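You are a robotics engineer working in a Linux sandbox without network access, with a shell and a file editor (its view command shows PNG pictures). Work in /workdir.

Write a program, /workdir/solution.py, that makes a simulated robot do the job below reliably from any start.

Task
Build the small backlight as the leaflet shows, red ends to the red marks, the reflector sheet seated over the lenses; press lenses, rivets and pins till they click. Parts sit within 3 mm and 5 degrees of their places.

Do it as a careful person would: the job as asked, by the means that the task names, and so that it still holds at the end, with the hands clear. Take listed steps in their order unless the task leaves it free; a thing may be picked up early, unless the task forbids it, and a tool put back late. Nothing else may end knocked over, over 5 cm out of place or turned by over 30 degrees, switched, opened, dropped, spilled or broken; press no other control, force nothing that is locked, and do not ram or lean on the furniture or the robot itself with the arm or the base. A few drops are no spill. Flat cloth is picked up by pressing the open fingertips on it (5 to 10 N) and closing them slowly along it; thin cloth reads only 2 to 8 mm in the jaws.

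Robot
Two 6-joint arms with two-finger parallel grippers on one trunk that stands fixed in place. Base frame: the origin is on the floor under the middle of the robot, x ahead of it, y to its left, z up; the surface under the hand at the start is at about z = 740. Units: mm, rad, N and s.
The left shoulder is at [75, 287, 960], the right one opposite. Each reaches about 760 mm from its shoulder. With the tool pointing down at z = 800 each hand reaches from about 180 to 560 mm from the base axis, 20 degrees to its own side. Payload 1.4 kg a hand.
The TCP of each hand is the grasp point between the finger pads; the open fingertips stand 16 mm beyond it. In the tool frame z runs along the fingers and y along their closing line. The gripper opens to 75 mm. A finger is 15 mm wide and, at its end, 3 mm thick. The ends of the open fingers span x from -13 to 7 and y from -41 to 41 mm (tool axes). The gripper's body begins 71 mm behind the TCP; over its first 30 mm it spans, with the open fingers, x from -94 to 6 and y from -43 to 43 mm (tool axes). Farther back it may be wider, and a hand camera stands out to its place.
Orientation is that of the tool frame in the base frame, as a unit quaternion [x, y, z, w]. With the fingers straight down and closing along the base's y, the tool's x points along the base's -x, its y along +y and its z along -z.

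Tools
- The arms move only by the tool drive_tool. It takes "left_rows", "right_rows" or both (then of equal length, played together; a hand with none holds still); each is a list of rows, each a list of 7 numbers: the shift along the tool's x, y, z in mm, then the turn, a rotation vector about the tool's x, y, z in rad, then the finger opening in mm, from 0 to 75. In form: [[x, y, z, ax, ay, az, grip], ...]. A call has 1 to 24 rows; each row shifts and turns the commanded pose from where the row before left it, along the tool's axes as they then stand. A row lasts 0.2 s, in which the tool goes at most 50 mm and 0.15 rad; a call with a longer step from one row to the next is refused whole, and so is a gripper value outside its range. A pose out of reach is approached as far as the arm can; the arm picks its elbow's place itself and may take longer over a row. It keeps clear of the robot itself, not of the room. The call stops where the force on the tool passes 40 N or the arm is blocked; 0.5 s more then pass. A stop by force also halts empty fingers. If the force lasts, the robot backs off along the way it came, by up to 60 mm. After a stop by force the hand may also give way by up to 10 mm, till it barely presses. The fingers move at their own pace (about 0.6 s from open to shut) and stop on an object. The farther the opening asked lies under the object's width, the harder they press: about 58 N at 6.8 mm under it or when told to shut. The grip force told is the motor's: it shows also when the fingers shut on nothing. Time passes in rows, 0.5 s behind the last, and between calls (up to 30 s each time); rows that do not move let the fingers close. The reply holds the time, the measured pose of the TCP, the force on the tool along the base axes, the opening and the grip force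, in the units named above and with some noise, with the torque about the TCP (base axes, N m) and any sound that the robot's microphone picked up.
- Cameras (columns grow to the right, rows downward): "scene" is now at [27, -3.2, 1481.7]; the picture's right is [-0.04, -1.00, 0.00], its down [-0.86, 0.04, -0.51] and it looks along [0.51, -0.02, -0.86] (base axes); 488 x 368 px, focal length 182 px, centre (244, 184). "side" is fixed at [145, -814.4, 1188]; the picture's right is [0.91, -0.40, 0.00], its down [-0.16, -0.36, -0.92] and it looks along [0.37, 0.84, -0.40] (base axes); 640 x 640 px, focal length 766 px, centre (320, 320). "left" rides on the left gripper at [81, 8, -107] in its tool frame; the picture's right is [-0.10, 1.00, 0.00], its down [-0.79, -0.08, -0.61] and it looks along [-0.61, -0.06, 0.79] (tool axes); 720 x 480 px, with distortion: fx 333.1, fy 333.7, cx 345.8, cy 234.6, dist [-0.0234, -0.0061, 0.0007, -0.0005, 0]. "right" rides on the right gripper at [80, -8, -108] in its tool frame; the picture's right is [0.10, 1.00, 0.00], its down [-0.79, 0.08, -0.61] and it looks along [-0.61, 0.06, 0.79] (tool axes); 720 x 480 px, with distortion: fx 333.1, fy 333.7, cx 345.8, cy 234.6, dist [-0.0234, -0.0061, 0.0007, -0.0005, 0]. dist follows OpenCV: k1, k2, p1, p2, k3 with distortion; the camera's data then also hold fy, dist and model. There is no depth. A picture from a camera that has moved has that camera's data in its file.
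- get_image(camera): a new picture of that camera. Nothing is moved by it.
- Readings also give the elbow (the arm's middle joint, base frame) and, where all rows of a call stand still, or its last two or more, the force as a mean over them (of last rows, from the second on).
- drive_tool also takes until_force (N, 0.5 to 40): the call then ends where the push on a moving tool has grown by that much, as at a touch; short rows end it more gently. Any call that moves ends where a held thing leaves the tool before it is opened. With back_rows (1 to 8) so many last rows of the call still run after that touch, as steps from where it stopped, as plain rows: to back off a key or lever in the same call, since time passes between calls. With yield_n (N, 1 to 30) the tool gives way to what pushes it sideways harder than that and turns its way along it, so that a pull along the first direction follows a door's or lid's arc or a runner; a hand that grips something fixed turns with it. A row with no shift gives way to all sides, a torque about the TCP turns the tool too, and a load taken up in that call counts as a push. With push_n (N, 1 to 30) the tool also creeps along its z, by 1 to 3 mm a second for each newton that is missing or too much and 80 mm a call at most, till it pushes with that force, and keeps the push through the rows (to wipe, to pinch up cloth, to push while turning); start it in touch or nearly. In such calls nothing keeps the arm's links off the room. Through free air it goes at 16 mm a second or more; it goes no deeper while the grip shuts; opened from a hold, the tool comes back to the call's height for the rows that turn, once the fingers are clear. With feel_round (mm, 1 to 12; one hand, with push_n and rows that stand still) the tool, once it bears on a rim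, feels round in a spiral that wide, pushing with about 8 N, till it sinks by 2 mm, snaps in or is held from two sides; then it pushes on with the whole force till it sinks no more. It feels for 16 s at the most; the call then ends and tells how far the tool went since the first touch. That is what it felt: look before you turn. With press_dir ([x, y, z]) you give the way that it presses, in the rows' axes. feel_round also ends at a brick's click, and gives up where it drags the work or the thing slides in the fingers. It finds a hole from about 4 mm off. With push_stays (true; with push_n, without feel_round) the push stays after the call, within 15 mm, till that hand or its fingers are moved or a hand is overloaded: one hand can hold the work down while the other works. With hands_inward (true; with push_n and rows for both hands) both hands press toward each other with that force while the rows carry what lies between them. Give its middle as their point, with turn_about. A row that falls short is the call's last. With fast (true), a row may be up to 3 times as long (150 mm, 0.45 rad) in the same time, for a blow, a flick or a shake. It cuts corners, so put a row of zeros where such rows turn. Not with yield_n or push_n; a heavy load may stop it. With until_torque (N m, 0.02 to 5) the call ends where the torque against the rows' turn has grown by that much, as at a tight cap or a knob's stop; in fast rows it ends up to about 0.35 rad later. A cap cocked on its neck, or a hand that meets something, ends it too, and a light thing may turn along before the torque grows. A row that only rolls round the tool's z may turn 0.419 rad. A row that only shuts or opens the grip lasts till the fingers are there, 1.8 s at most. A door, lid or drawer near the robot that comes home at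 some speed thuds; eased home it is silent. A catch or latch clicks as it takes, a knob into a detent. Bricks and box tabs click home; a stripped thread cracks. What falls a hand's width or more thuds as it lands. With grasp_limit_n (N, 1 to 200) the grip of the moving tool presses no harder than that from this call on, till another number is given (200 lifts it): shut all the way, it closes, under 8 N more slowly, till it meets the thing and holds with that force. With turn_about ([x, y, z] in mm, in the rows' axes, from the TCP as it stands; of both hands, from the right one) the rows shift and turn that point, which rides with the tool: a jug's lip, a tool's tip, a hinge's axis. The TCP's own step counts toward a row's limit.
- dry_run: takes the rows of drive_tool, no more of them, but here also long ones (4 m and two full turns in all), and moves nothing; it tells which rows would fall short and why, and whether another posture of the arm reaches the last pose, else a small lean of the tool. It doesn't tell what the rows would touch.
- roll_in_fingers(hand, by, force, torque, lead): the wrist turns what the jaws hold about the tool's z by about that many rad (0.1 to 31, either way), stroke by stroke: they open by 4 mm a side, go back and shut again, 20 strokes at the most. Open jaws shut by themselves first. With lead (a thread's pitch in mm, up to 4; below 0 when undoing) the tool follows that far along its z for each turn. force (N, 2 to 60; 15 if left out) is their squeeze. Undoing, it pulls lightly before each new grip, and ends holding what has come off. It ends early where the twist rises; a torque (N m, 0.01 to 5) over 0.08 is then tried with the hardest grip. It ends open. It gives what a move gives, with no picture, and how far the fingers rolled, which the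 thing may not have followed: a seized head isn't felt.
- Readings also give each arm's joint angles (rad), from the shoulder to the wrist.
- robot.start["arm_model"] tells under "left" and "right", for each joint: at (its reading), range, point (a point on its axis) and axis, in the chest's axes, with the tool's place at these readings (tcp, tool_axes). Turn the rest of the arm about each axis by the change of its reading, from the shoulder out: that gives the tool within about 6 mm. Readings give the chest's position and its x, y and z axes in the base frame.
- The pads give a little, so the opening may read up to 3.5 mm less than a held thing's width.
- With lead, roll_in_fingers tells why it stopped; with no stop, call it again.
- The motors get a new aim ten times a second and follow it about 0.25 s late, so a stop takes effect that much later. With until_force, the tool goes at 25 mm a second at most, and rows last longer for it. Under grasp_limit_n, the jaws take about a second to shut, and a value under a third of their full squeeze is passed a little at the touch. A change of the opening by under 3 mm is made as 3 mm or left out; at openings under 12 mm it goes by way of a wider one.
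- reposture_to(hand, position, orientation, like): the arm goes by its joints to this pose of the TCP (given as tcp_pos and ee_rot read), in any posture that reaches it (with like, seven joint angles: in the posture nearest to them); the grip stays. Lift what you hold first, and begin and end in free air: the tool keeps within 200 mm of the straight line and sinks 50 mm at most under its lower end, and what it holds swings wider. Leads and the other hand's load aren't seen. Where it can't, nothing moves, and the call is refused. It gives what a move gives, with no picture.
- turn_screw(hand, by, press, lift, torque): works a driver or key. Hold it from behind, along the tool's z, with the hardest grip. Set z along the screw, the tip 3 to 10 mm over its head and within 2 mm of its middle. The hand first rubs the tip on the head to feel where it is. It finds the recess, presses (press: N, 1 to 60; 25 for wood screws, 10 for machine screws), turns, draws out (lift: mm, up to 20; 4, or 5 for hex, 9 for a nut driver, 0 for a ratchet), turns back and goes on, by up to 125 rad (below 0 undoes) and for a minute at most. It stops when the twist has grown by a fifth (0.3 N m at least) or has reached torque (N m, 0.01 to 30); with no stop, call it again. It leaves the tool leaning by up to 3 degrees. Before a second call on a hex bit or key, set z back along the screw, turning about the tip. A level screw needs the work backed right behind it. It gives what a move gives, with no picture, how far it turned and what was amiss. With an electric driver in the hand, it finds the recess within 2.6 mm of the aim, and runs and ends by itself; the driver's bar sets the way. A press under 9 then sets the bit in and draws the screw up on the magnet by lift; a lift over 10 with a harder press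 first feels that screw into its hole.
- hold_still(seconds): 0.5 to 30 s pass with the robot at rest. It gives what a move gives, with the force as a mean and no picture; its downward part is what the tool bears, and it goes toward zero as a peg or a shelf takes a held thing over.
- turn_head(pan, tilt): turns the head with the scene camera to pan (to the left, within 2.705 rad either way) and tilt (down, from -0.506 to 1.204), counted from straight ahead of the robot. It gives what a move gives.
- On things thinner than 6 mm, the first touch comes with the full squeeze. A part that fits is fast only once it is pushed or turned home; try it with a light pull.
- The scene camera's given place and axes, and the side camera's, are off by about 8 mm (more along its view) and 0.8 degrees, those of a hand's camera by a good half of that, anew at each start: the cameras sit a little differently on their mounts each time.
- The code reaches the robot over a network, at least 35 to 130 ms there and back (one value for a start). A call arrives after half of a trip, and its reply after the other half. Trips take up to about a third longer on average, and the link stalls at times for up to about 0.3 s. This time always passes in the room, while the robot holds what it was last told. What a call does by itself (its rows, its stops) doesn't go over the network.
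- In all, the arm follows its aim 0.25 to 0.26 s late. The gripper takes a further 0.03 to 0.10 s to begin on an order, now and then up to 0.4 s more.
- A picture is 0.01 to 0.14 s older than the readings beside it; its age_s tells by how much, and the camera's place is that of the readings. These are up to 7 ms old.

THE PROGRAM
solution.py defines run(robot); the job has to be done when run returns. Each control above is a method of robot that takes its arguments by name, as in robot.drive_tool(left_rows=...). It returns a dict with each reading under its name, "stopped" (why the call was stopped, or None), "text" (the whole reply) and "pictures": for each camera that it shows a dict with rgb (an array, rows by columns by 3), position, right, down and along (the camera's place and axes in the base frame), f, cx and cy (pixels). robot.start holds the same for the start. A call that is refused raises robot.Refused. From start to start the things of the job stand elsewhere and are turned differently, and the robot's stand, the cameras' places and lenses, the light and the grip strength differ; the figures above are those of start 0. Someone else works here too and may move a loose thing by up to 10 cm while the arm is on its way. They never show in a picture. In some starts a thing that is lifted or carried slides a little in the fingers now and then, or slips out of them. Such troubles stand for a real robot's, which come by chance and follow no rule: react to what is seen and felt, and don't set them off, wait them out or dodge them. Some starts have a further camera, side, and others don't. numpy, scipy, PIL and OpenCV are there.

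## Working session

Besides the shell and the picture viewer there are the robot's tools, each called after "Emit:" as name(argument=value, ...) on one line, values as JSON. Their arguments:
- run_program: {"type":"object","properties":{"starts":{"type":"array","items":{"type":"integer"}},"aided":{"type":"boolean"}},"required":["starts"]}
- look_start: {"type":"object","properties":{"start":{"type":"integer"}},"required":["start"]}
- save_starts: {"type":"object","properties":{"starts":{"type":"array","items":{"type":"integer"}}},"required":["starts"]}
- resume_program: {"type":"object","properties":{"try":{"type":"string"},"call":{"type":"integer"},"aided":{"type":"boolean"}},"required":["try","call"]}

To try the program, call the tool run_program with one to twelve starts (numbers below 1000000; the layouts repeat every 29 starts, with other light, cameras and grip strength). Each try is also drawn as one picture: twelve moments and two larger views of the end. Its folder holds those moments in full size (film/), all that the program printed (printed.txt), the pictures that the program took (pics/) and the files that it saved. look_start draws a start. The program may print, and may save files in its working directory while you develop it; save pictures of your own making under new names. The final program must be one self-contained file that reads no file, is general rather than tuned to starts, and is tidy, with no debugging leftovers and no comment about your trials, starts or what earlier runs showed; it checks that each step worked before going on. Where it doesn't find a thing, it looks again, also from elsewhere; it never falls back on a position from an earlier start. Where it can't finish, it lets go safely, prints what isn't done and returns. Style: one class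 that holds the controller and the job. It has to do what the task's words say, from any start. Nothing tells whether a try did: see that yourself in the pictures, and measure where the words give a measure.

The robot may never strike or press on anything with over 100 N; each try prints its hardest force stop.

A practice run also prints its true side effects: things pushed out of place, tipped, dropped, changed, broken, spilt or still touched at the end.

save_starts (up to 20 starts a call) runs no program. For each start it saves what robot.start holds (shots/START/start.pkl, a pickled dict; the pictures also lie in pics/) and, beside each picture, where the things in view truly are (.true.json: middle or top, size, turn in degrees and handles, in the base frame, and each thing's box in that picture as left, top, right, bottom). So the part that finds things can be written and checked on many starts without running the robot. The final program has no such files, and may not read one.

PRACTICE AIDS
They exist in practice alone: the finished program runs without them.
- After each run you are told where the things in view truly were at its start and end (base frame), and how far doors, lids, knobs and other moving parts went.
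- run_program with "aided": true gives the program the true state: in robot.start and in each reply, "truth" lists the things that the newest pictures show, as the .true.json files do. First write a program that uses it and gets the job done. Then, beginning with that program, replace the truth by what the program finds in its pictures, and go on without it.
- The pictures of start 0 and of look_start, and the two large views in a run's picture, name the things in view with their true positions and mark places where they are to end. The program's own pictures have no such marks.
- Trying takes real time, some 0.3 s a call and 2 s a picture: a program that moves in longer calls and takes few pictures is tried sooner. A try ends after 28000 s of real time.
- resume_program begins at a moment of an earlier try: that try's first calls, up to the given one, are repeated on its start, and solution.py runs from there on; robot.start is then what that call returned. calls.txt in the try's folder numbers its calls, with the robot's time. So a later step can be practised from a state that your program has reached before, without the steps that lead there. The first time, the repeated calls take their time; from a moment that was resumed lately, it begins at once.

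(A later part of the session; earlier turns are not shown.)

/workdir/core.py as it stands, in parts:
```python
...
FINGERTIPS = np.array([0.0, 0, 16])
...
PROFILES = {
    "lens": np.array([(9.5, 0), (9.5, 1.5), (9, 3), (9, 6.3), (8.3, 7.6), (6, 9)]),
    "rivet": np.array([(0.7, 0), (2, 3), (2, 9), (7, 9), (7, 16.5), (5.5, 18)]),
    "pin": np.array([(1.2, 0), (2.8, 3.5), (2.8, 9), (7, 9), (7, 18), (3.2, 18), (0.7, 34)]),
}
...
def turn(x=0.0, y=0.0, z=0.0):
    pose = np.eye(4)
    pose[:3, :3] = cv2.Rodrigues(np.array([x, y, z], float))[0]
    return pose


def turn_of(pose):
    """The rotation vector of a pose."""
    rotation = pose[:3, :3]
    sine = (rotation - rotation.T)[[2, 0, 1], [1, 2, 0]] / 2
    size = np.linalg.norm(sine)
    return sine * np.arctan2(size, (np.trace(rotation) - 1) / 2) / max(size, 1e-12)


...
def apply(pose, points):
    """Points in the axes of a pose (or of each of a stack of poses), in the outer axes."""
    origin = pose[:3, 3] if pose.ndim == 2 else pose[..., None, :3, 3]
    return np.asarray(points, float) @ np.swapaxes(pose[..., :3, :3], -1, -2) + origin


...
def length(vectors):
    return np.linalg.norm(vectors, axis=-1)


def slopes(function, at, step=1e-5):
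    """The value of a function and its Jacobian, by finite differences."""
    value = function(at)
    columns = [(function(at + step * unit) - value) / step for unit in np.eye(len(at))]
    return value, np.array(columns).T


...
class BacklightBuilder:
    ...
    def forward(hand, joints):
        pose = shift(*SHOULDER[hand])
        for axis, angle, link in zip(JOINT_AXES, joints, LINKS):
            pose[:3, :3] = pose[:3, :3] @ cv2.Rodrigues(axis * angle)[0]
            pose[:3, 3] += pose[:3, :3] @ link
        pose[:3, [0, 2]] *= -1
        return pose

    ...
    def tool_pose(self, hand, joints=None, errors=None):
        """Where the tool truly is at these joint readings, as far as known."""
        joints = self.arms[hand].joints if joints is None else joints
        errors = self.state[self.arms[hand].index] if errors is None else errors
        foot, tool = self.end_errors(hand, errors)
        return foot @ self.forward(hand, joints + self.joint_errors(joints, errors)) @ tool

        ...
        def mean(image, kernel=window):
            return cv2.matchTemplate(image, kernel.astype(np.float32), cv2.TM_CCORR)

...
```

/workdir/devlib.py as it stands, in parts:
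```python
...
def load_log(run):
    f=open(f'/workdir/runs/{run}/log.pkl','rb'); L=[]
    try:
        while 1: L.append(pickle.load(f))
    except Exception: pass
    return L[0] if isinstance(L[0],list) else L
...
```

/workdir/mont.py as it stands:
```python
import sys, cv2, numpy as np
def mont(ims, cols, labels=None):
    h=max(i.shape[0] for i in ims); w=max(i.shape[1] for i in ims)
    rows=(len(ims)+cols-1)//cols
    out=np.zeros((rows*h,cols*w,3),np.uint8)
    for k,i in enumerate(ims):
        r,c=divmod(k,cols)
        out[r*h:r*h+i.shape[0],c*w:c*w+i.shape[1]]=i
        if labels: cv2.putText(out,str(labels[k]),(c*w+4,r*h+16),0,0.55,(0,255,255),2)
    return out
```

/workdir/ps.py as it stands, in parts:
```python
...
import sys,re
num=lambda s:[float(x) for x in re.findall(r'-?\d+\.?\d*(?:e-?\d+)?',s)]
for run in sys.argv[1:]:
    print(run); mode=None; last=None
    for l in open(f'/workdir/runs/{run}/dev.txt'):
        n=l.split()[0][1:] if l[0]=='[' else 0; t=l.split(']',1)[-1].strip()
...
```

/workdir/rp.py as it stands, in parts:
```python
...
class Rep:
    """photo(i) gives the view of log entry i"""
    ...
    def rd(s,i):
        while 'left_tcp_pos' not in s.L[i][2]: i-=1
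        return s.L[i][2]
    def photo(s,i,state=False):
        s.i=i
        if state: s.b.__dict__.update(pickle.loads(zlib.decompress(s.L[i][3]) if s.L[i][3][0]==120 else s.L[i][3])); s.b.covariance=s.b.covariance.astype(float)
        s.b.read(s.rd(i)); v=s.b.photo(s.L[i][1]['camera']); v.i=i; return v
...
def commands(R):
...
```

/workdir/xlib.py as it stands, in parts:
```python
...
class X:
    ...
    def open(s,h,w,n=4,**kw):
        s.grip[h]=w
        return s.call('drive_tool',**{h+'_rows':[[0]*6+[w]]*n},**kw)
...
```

View /workdir/tmp/m.png

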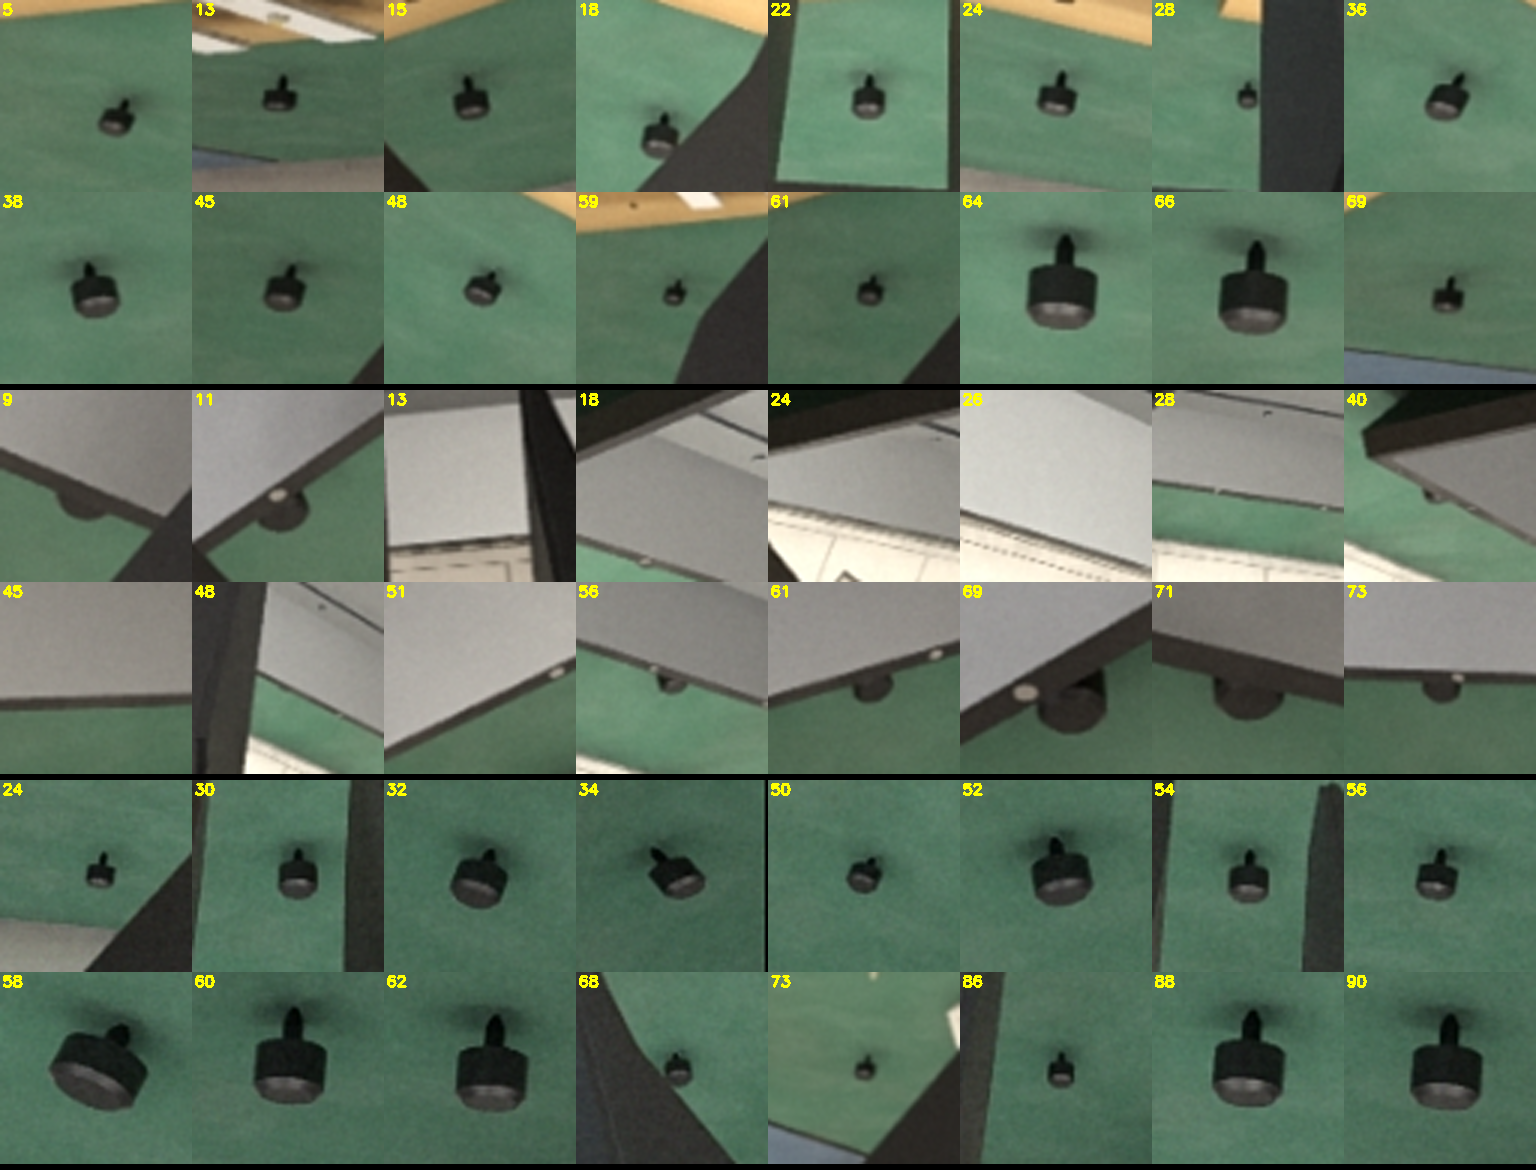

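```bash
cd /workdir && cat > tr.py <<'E'
"""tr.py run kind lo hi: truth of the part nearest the fingertips, with the dev log's moves"""
import sys,re; from rp import *
run,kind=sys.argv[1:3]; lo,hi=map(int,sys.argv[3:5]); L=load_log(run); tip=None
for l in open(f'runs/{run}/dev.txt'):
    if l[0]!='[': continue
    i=int(l.split()[0][1:]); t=re.sub(' +',' ',l.split(']',1)[1].strip())
    if not lo<=i<=hi: continue
    n=[float(x) for x in re.findall(r'-?\d+\.?\d*',t)]; s=''
    if t.startswith('mv'): tip=np.add(n[:3],n[3:6]); t=f'mv {n[:3]} miss {n[3:6]} F {np.round(n[6:9]).astype(int)}'
    if t.startswith(('mv','grip')) and tip is not None:
        T=[x for x in L[i][2].get('truth') or [] if kind in x['name']]
        if T: x=min(T,key=lambda x:length(x['centre']-tip)); s=f"| {[int(c) for c in x['centre']]} y{x['yaw']:.0f} t{x.get('tilt')}" if length(x['centre']-tip)<(30 if kind in PROFILES else 200) else ''
    print(i,t[:130],s)
E
python3 tr.py 014_start7 rivet 640 662; python3 tr.py 014_start16 lens 243 266; python3 tr.py 014_start16 lens 300 322 | grep -E "grip|snap|let_go"
```

```text
640 look left 
640 pick left rivet#22[ 456.2 -217.7 740. ]y2t0 cost2.5 lean44 -> (-70.0, 59.0, 3.5) 
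642 look left ('rivet', True) board#11:3/0.09/d1.7 pin#25:74/0.46/d0.2 rivet#22:79/0.37/d0.1 
643 mv [458.5, -220.3, 757.5] miss [-0.9, 0.6, 0.1] F [0 0 1] | [456, -219, 749] y-152 t0
644 look left ('rivet', True) pin#24:92/0.39/d1.4 pin#25:87/0.49/d0.2 rivet#22:73/0.43/d0.0 
645 mv [458.5, -220.3, 755.0] miss [0.2, 0.1, -0.3] F [-4  5  2] | [456, -219, 749] y-152 t0
646 grip (0, 50) 12.2 [ 458.9 -220.2 753.3] | [457, -218, 749] y-153 t1
647 mv [458.9, -220.2, 793.3] miss [0.8, -0.4, -2.5] F [ 0  0 -2] | [457, -219, 786] y-153 t1
647 deliver left rivet#22[ 457.3 -217.9 777.5]y2t0 cost0.1 lean44 -> (-70.0, 59.0, 3.5) 
649 look left ('pan', True) pan#9:3/0.06/d1.3 
649 load w 12.2 [-1.06 0.04 -0.47 -0.02 -1.41 0.02] rivet#22:42/0.40/d1.2 
650 mv [584.0, 361.7, 769.7] miss [-1.1, 1.7, 1.5] F [0 0 1] | [580, 358, 768] y-64 t0
651 look left pan#9:3/0.09/d0.4 sheet#10:6/0.55/d0.3 
651 load w 12.2 [-1.33 0.01 -0.05 -0.01 -2.11 -0. ] rivet#22:44/0.46/d0.7 
651 press_home left 
652 mv [583.6, 361.4, 767.9] miss [0.4, -0.0, 0.7] F [-3  0  1] | [580, 357, 766] y-64 t1
653 mv [583.6, 361.4, 763.9] miss [-0.7, 0.3, 0.3] F [0 0 1] | [580, 357, 762] y-64 t1
654 mv [583.6, 361.4, 763.9] miss [0.5, 0.4, -0.9] F [ 1 -1  0] | [580, 357, 760] y-64 t1
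655 mv [583.6, 361.4, 763.9] miss [0.3, 0.3, 0.3] F [-1  0  0] | [580, 358, 761] y-64 t1
656 mv [583.6, 361.4, 757.4] miss [0.6, -0.5, 1.9] F [ 0 -1  2] | [581, 358, 756] y-64 t1
657 mv [583.6, 361.4, 750.9] miss [1.0, 1.3, 4.4] F [-3 -2  8] | [581, 358, 754] y-65 t1
658 mv [583.6, 361.4, 745.3] miss [0.4, 1.6, 8.1] F [-9 -3 15] | [581, 358, 754] y-65 t1
659 mv [583.6, 361.4, 742.3] miss [0.6, 1.8, 10.3] F [-13  -5  20] | [581, 358, 753] y-64 t1
660 mv [583.6, 361.4, 739.3] miss [0.5, 2.3, 12.4] F [-14  -6  24] | [581, 358, 753] y-64 t1
661 mv [582.8, 360.9, 767.9] miss [-0.7, 0.8, -0.9] F [ 0  0 -2] | [578, 357, 764] y-65 t1
662 mv [582.8, 360.9, 767.9] miss [-0.0, -0.2, 0.4] F [ 0  0 -1] | [579, 357, 765] y-64 t1
243 mv [477.2, 48.4, 757.7] miss [0.7, -0.4, 0.3] F [0 0 1] | [475, 47, 762] y-49 t1
244 mv [477.2, 48.4, 753.2] miss [-0.1, 0.5, 1.5] F [2 2 3] | [475, 47, 758] y-49 t1
245 mv [477.2, 48.4, 751.2] miss [1.5, 0.7, 2.3] F [-6 -5  6] | [476, 48, 758] y-49 t1
245 let_go right [35. 0. 11.] pan#9[474.5 81.8 740. ]y-89t0 
246 grip (27,) 26.8 [478.5 50.1 754. ] | [476, 48, 755] y-48 t0
247 mv [478.5, 50.1, 789.0] miss [-0.9, -0.1, -3.6] F [-1  0 -1] 
247 pick left lens#20[475.3 46.8 751. ]y41t0 cost0.5 lean24 -> (35.0, 34.0, 11.0) 
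251 look left ('lens', True) pan#9:7/0.23/d1.0 strip#12:4/1.01/d0.1 strip#13:4/0.91/d0.2 lens#20:60/0.27/d2.6 
252 mv [479.5, 47.1, 757.7] miss [1.3, -0.6, -0.3] F [-1  0  1] | [476, 48, 755] y-48 t0
253 look left ('lens', True) pan#9:5/0.15/d0.8 strip#13:4/1.01/d0.2 lens#20:88/0.40/d0.1 
254 mv [479.6, 47.2, 755.2] miss [-0.4, -0.1, -0.2] F [ 1 -1  0] | [476, 48, 755] y-48 t0
255 grip (0, 50) 17.3 [480.2 46.8 755.7] | [477, 48, 756] y-49 t0
256 mv [480.2, 46.8, 795.7] miss [-0.0, 1.0, -1.5] F [ 0  0 -2] | [477, 48, 794] y-49 t0
256 deliver left lens#20[477.6 49.2 789.5]y42t0 cost0.1 lean24 -> (35.0, 34.0, 11.0) 
258 look left ('pan', True) strip#12:4/0.27/d0.5 pin#25:46/0.31/d0.3 pan#9:8/0.33/d0.5 
258 load w 17.3 [0. 0. 0. 0. 0. 0.] 
259 mv [511.8, 46.8, 762.7] miss [-0.3, -0.9, -0.6] F [-2  2  1] | [509, 48, 762] y-49 t0
260 look left pan#9:6/0.28/d1.1 strip#12:3/1.05/d0.1 strip#13:3/1.00/d0.2 
260 load w 17.3 [0. 0. 0. 0. 0. 0.] 
260 press_home left 
261 mv [511.8, 46.8, 756.7] miss [-0.1, 1.3, 0.1] F [ 3 -2  0] | [508, 48, 757] y-49 t0
262 mv [511.8, 46.8, 756.7] miss [0.3, -0.4, 0.6] F [-4  2  1] | [509, 47, 757] y-49 t0
263 mv [511.8, 46.8, 750.2] miss [0.2, 0.6, 4.7] F [-6  3  9] | [509, 47, 757] y-49 t0
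264 mv [511.8, 46.8, 745.1] miss [-0.3, 0.1, 8.4] F [-7  4 15] | [509, 47, 756] y-49 t0
265 mv [511.8, 46.8, 742.1] miss [-0.5, 0.0, 10.7] F [-7  4 20] | [509, 47, 756] y-49 t0
266 mv [511.8, 46.8, 739.1] miss [-0.2, 0.1, 13.2] F [-9  5 24] | [509, 47, 756] y-49 t0
306 grip (0, 50) 17.3 [478.2 45.1 754.6] | [475, 46, 755] y-48 t0
319 HEARD snap 
```

```bash
cd /workdir && python3 - <<'E'
import sys; sys.path.insert(0,'/workdir')
from rp import *
from scipy.optimize import nnls
for run in ['013_start5','014_start7','014_start16']:
    R=Rep(run); b=R.b; C=commands(R); A=[];Y=[];D=[]
    for x in C:
        if x.rd['stopped']: break
        F=np.array(x.rd.get(x.h+'_mean force',x.rd[x.h+'_wrist_force']))
        if F[2]<12: continue
        p,J=slopes(lambda q:apply(b.forward(x.h,q),FINGERTIPS),x.q)
        d=p-apply(b.forward(x.h,x.c),FINGERTIPS); A.append(J*(J.T@F)); Y.append(d); D.append((J,x,F))
    A=np.vstack(A);Y=np.concatenate(Y); c=nnls(A,Y)[0]; print(run,len(D),'kp Nm/rad',1e-3/np.maximum(c,1e-9),'res',(Y-A@c).reshape(-1,3).std(0))
    for J,x,F in D[::max(1,len(D)//7)]:
        Rz=turn(z=-x.q[0])[:3,:3]; M=Rz@J@np.diag(c)@J.T@Rz.T
        print('   lean',np.degrees(np.arccos(-b.forward(x.h,x.q)[2,2])).round(),'F',Rz@F,'dir',M[:,2]/M[2,2],'compl',np.diag(M))
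E
```

```text
013_start5 71 kp Nm/rad [1000000.       386.35 1000000.        49.71 1000000.         1.61] res [1.98 2.05 1.35]
   lean 11.0 F [ 0.45 -0.44 17.66] dir [0.56 0.01 1.  ] compl [1.48 1.2  0.47]
   lean 11.0 F [-4.05  0.23 19.66] dir [0.54 0.01 1.  ] compl [1.48 1.2  0.47]
   lean 15.0 F [-5.07 -0.04 24.37] dir [0.77 0.02 1.  ] compl [1.48 1.2  0.43]
   lean 15.0 F [-4.24 -0.81 13.09] dir [0.77 0.   1.  ] compl [1.47 1.2  0.44]
   lean 23.0 F [-0.11  0.17 15.12] dir [0.73 0.11 1.  ] compl [1.4  1.2  0.75]
   lean 27.0 F [-8.37  0.27 23.28] dir [ 1.39 -0.01  1.  ] compl [1.36 1.2  0.41]
   lean 33.0 F [-11.69   0.11  19.87] dir [0.7  0.09 1.  ] compl [1.25 1.2  1.14]
   lean 53.0 F [-9.48 -0.78 13.38] dir [0.54 0.06 1.  ] compl [0.86 1.16 1.8 ]
014_start7 38 kp Nm/rad [   4334.96     393.26 1000000.        71.76    1345.84       2.21] res [2.16 1.11 1.23]
   lean 22.0 F [-1.53 -0.06 15.9 ] dir [ 0.68 -0.    1.  ] compl [1.01 0.96 0.67]
   lean 22.0 F [-3.06 -0.53 16.3 ] dir [0.7  0.01 1.  ] compl [1.02 0.94 0.64]
   lean 22.0 F [-7.13 -0.62 19.9 ] dir [0.7  0.02 1.  ] compl [1.01 0.96 0.63]
   lean 18.0 F [-5.38 -0.8  20.9 ] dir [0.76 0.03 1.  ] compl [1.03 0.95 0.47]
   lean 14.0 F [-1.42 -0.43 17.3 ] dir [0.65 0.03 1.  ] compl [1.05 0.94 0.44]
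   lean 45.0 F [-5.49 -2.62 13.9 ] dir [ 0.74 -0.    1.  ] compl [1.16 0.57 0.85]
   lean 45.0 F [-13.16  -5.19  22.8 ] dir [0.74 0.   1.  ] compl [1.17 0.57 0.84]
   lean 41.0 F [-8.68 -1.24 16.1 ] dir [ 0.95 -0.01  1.  ] compl [0.87 0.86 0.64]
014_start16 35 kp Nm/rad [1000000.       472.97 1000000.        68.86     227.19 1000000.  ] res [1.89 1.74 1.76]
   lean 24.0 F [-4.85  0.45 14.9 ] dir [0.74 0.01 1.  ] compl [1.01 0.15 0.61]
   lean 23.0 F [-8.03  0.47 14.7 ] dir [ 0.76 -0.01  1.  ] compl [1.02 0.15 0.58]
   lean 24.0 F [-6.06  0.43 21.4 ] dir [ 0.77 -0.01  1.  ] compl [1.02 0.15 0.58]
   lean 23.0 F [-6.98  0.05 18.4 ] dir [ 0.77 -0.01  1.  ] compl [1.02 0.15 0.58]
   lean 23.0 F [-9.26  0.81 24.6 ] dir [ 0.77 -0.01  1.  ] compl [1.02 0.15 0.57]
   lean 20.0 F [-6.03 -0.82 22.8 ] dir [0.78 0.02 1.  ] compl [1.04 0.15 0.46]
   lean 24.0 F [-7.37 -0.08 25.  ] dir [0.77 0.01 1.  ] compl [1.02 0.15 0.57]
```

```bash
cd /workdir && python3 - <<'E'
import sys; sys.path.insert(0,'/workdir')
from rp import *
for run in ['013_start5','014_start7','014_start16']:
    R=Rep(run); b=R.b; C=commands(R); T=[];Q=[];D=[]; base={}
    for x in C:
        if x.rd['stopped']: break
        F=np.array(x.rd.get(x.h+'_mean force',x.rd[x.h+'_wrist_force']))
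        if length(F)<3: base[x.h]=x.q-x.c
        if F[2]<12: continue
        p,J=slopes(lambda q:apply(b.forward(x.h,q),FINGERTIPS),x.q)
        T.append(J.T@F/1e3); Q.append(x.q-x.c-base[x.h]); D.append((J,x,F))
    T=np.array(T);Q=np.array(Q); c=(T*Q).sum(0)/(T*T).sum(0); print(run,'kp',1/c,'res',(Q-T*c).std(0)*1e3,'rmsT',np.sqrt((T*T).mean(0)),'rmsQ',np.sqrt((Q*Q).mean(0))*1e3)
    for k in range(0,len(D),max(1,len(D)//6)):
        J,x,F=D[k]; Rz=turn(z=-x.q[0])[:3,:3]
        print('   lean',np.degrees(np.arccos(-b.forward(x.h,x.q)[2,2])).round(),'F',Rz@F,'T',T[k,1:4],'dq',Q[k,1:4]*1e3,'M',Rz@x.rd[x.h+'_wrist_torque'])
E
```

```text
013_start5 kp [-443.25  403.51  517.97   31.45   68.15  131.46] res [ 1.63  2.73  5.53 13.42  3.2   2.2 ] rmsT [0.21 7.13 2.9  0.66 0.14 0.03] rmsQ [ 1.7  17.87  7.89 26.75  3.79  2.4 ]
   lean 11.0 F [ 0.45 -0.44 17.66] T [-7.63 -4.19 -0.23] dq [-19.    0.3  17.2] M [ 0.1   0.05 -0.02]
   lean 11.0 F [-2.61  0.26 24.42] T [-9.89 -4.53  0.58] dq [-25.82  -5.31  36.24] M [0.16 0.04 0.  ]
   lean 15.0 F [-4.95  0.14 22.5 ] T [-8.09 -3.1   0.8 ] dq [-17.41 -14.23  42.24] M [ 0.04  0.04 -0.02]
   lean 7.0 F [-1.88  0.45 13.44] T [-5.06 -2.07  0.66] dq [-14.86  -4.53  20.57] M [-0.04 -0.01 -0.02]
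   lean 19.0 F [-5.11  0.2  23.94] T [-7.12 -2.84  0.36] dq [-17.34  -7.18  29.48] M [-0.15 -0.04  0.03]
   lean 27.0 F [-8.2  -0.02 20.51] T [-5.05 -0.95  0.46] dq [-16.19   0.98  11.56] M [ 0.02 -0.05 -0.02]
   lean 15.0 F [-3.3   0.02 16.67] T [-6.12 -2.58  0.47] dq [-16.34  -6.93  25.04] M [ 0.02 -0.03 -0.03]
014_start7 kp [512.05 423.49 646.75  35.77  34.73  22.05] res [ 1.55  2.4   5.28 10.97  4.57  3.68] rmsT [0.94 7.33 2.77 0.44 0.37 0.1 ] rmsQ [ 2.41 17.47  6.79 22.42 11.68  5.75]
   lean 22.0 F [-1.53 -0.06 15.9 ] T [-7.55 -3.96 -0.51] dq [-18.23   3.13  11.92] M [0.03 0.15 0.  ]
   lean 22.0 F [-3.76 -0.6  20.1 ] T [-8.95 -4.2  -0.16] dq [-24.11  -4.66  26.89] M [0.01 0.14 0.  ]
   lean 18.0 F [-4.54  0.29 16.4 ] T [-6.09 -2.24  0.57] dq [-16.24  -5.54  23.23] M [0.02 0.15 0.01]
   lean 14.0 F [-5.51 -0.26 21.5 ] T [-7.75 -2.75  1.03] dq [-17.57  -8.82  33.51] M [-0.03  0.05 -0.01]
   lean 45.0 F [-13.55  -6.6   23.9 ] T [-9.33 -2.27  0.12] dq [-24.15   3.85  12.38] M [-0.1   0.19  0.  ]
   lean 45.0 F [-13.16  -5.19  22.8 ] T [-8.86 -2.08  0.18] dq [-22.06  -2.23  16.44] M [-0.08  0.12  0.02]
   lean 41.0 F [-13.66  -0.84  22.7 ] T [-6.29 -0.29  0.08] dq [-16.64  -1.2   18.76] M [-0.07  0.15  0.04]
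014_start16 kp [-2572.69   425.85   531.2     33.03   542.64   -33.35] res [ 1.26  3.73  5.84 13.79  1.4   2.46] rmsT [0.29 7.85 3.24 0.54 0.17 0.04] rmsQ [ 1.27 18.81  8.45 26.46  1.5   3.03]
   lean 24.0 F [-4.85  0.45 14.9 ] T [-6.62 -2.64  0.3 ] dq [-10.24 -12.22  26.41] M [-0.02  0.08  0.02]
   lean 23.0 F [-8.03  0.47 14.7 ] T [-5.65 -1.27  1.14] dq [-21.71   4.97  11.98] M [0.07 0.   0.02]
   lean 24.0 F [-6.06  0.43 21.4 ] T [-9.37 -3.91  0.2 ] dq [-27.14   1.67  21.76] M [0.04 0.08 0.08]
   lean 23.0 F [-6.98  0.05 18.4 ] T [-7.7  -2.71  0.63] dq [-14.88 -14.39  32.58] M [0.04 0.   0.03]
   lean 23.0 F [-9.26  0.81 24.6 ] T [-10.29  -3.62   0.86] dq [-21.81  -9.94  32.27] M [ 0.08 -0.01 -0.03]
   lean 20.0 F [-6.03 -0.82 22.8 ] T [-9.07 -3.56  0.57] dq [-22.39 -11.08  39.36] M [-0.06  0.07 -0.01]
   lean 24.0 F [-7.37 -0.08 25.  ] T [-10.82  -4.41   0.32] dq [-26.76  -4.94  33.27] M [-0.13  0.1   0.  ]
```

```bash
cd /workdir && python3 - <<'E'
import sys; sys.path.insert(0,'/workdir')
from rp import *
for run in ['013_start5','014_start7','014_start16','013_start0']:
    R=Rep(run); b=R.b; C=commands(R); T=[];Q=[];D=[]; base={}
    R.photo(R.pics[len(R.pics)//2],True)
    for x in C:
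        if x.rd['stopped']: break
        F=np.array(x.rd.get(x.h+'_mean force',x.rd[x.h+'_wrist_force'])); M=np.array(x.rd[x.h+'_wrist_torque'])
        if length(F)<3: base[x.h]=x.q-x.c
        if F[2]<6 or x.h!='left': continue
        p,J=slopes(lambda q:apply(b.tool_pose(x.h,q),FINGERTIPS),x.q)
        T.append(J.T@F/1e3); Q.append(x.q-x.c); D.append((J,x,F))
    T=np.array(T);Q=np.array(Q); print(run,len(T))
    for j in (1,2,3,4):
        A=np.c_[T[:,j],np.ones(len(T))]; w=np.linalg.lstsq(A,Q[:,j]*1e3,rcond=None)[0]; print('  ',j,'kp',(1e3/w[0]).round(),'off',w[1].round(1),'res',(Q[:,j]*1e3-A@w).std().round(1),end='')
    A=np.c_[T[:,1:4],np.ones(len(T))]; w=np.linalg.lstsq(A,Q[:,1:4]*1e3,rcond=None)[0]; print('\n',w.T,(Q[:,1:4]*1e3-A@w).std(0))
    print('  pitch err',Q[:,1:4].sum(1).mean()*1e3,Q[:,1:4].sum(1).std()*1e3)
E
```

```text
013_start5 87
   1 kp 418.0 off -2.1 res 2.7   2 kp 626.0 off 0.5 res 4.7   3 kp 69.0 off 16.6 res 9.0   4 kp 76.0 off -1.0 res 3.4
 [[ 2.3   0.2  -0.03 -2.25]
 [ 0.02  1.76 -6.68  3.41]
 [-1.76 -3.26 13.02 -0.52]] [2.69 3.63 5.47]
  pitch err 2.5816141228072698 5.141507182212383
014_start7 58
   1 kp 374.0 off -0.9 res 3.2   2 kp 513.0 off -2.0 res 5.4   3 kp 116.0 off 21.9 res 9.6   4 kp 33.0 off 1.7 res 4.5
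 [[ 2.52  0.08 -2.01 -1.22]
 [-0.01  2.49 -3.63 -0.09]
 [-1.27 -6.47 11.7  -0.21]] [3.01 5.09 4.  ]
  pitch err 1.0066720581408755 3.787385975904841
014_start16 32
   1 kp 479.0 off -0.3 res 3.9   2 kp 312.0 off 6.4 res 6.6   3 kp -1124.0 off 18.3 res 12.3   4 kp 129.0 off 0.7 res 3.0
 [[ -5.7   18.54 -24.69   4.93]
 [ 14.11 -29.09  35.11   2.9 ]
 [ -9.77  12.32 -16.13  -8.2 ]] [2.3  4.45 7.3 ]
  pitch err 2.1993311375760247 5.625651865484374
013_start0 74
   1 kp 390.0 off -1.1 res 2.8   2 kp 651.0 off -2.7 res 5.7   3 kp 41.0 off 9.2 res 11.8   4 kp 35.0 off -0.3 res 3.4
 [[ 2.56 -0.08 -1.12 -0.95]
 [-0.61  2.85 -3.28 -3.51]
 [-1.03 -3.89 26.93 -4.28]] [ 2.74  5.6  10.52]
  pitch err -6.699747089887977 14.490177685142852
```

```bash
cd /workdir && python3 - <<'E'
import sys; sys.path.insert(0,'/workdir')
from rp import *
for run in ['013_start5','014_start7','014_start16','013_start0']:
    R=Rep(run); b=R.b; C=commands(R); T=[];Q=[]
    for x in C:
        if x.rd['stopped']: break
        F=np.array(x.rd.get(x.h+'_mean force',x.rd[x.h+'_wrist_force'])); M=np.array(x.rd[x.h+'_wrist_torque'])
        if F[2]<6: continue
        P=b.forward(x.h,x.q)
        p,J=slopes(lambda q:np.r_[b.forward(x.h,q)[:3,3]/1e3,turn_of(b.forward(x.h,q)@inverse(P))],x.q)
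        T.append(J.T@np.r_[F,M]); Q.append(x.q-x.c)
    T=np.array(T);Q=np.array(Q); print(run,len(T))
    for j in range(6):
        A=np.c_[Q[:,j],np.ones(len(T))]; w=np.linalg.lstsq(A,T[:,j],rcond=None)[0]; print('  ',j,'kp',(w[0]).round(),'off',w[1].round(2),'res',(T[:,j]-A@w).std().round(2),'ratio',(np.sum(T[:,j]*Q[:,j])/np.sum(Q[:,j]**2)).round(),'sdq',(Q[:,j].std()*1e3).round())
E
```

```text
013_start5 107
   0 kp -5.0 off 0.01 res 0.21 ratio -3.0 sdq 2.0
   1 kp 307.0 off -0.87 res 1.01 ratio 355.0 sdq 6.0
   2 kp 39.0 off -2.11 res 1.15 ratio 179.0 sdq 7.0
   3 kp 23.0 off -0.09 res 0.41 ratio 19.0 sdq 11.0
   4 kp 13.0 off -0.03 res 0.07 ratio 16.0 sdq 4.0
   5 kp 4.0 off 0.01 res 0.04 ratio 5.0 sdq 3.0
014_start7 58
   0 kp 131.0 off -0.27 res 0.65 ratio 165.0 sdq 2.0
   1 kp 282.0 off -1.23 res 1.03 ratio 347.0 sdq 6.0
   2 kp 73.0 off -1.75 res 0.99 ratio 224.0 sdq 6.0
   3 kp 17.0 off -0.22 res 0.41 ratio 10.0 sdq 11.0
   4 kp 20.0 off -0.08 res 0.1 ratio 22.0 sdq 9.0
   5 kp 13.0 off 0.06 res 0.05 ratio 10.0 sdq 5.0
014_start16 53
   0 kp -20.0 off -0.02 res 0.26 ratio -13.0 sdq 2.0
   1 kp 301.0 off -2.25 res 1.26 ratio 436.0 sdq 7.0
   2 kp 40.0 off -2.28 res 1.04 ratio 164.0 sdq 9.0
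   3 kp 4.0 off 0.23 res 0.5 ratio 11.0 sdq 15.0
   4 kp 4.0 off -0.01 res 0.11 ratio 4.0 sdq 4.0
   5 kp -3.0 off 0.0 res 0.04 ratio -2.0 sdq 2.0
013_start0 120
   0 kp 74.0 off 0.24 res 0.38 ratio 39.0 sdq 2.0
   1 kp 313.0 off -1.09 res 1.14 ratio 369.0 sdq 7.0
   2 kp 67.0 off -1.6 res 1.31 ratio 194.0 sdq 6.0
   3 kp 10.0 off 0.12 res 0.52 ratio 13.0 sdq 15.0
   4 kp 24.0 off 0.03 res 0.1 ratio 25.0 sdq 7.0
   5 kp 6.0 off -0.0 res 0.04 ratio 6.0 sdq 4.0
```

```bash
cd /workdir && grep -l "feel_round\|push_n" runs/*/solution.py tmp/*.py *.py; grep -h "feel_round\|push_n" runs/*/solution.py | sort -u | cut -c1-220; ls tmp/t_*; grep -h -i "feel\|felt" runs/0{07,09,10}*/printed.txt runs/0{07,09,10}*/dev.txt 2>/dev/null | cut -c1-300 | head
```

```text
runs/006_start0/solution.py
runs/006_start11/solution.py
runs/006_start2/solution.py
runs/006_start7/solution.py
runs/007_start0/solution.py
runs/008_start0/solution.py
runs/009_start0/solution.py
runs/010_start0/solution.py
runs/011_start15/solution.py
runs/011_start16/solution.py
runs/011_start2/solution.py
runs/011_start3/solution.py
runs/011_start7/solution.py
tmp/t_exp2.py
            b.drive(h,[],still=2,push_n=20,feel_round=3,press_dir=[float(x) for x in -b.tool_pose(h)[2,:3]])
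            if self.reading["stopped"] or "push_n" in options:
tmp/t_exp1.py
tmp/t_exp2.py
tmp/t_exp3.py
tmp/t_full.py
tmp/t_step.py
tmp/t_survey.py
[95] felt 0 17.400000000000006 [-0.32 -1.05 -1.48] [0.25 0.23 9.16] ['the right tool went since the first touch: [0.0, -0.3, -0.1]']
[116] felt 0 17.599999999999994 [ 0.74 -0.27 -0.33] [-3.77 -3.72 10.87] ['the right tool went since the first touch: [0.0, 0.0, -0.2]']
[139] felt 0 18.0 [ 1.73 -2.74 -1.69] [-2.07 -1.21 10.74] ['the right tool went since the first touch: [-0.1, -0.1, -0.4]']
[161] felt 1 17.69999999999999 [ 1.33 -0.36 -1.67] [-4.54 -4.85 10.36] ['the right tool went since the first touch: [-0.2, -0.2, -0.3]']
```

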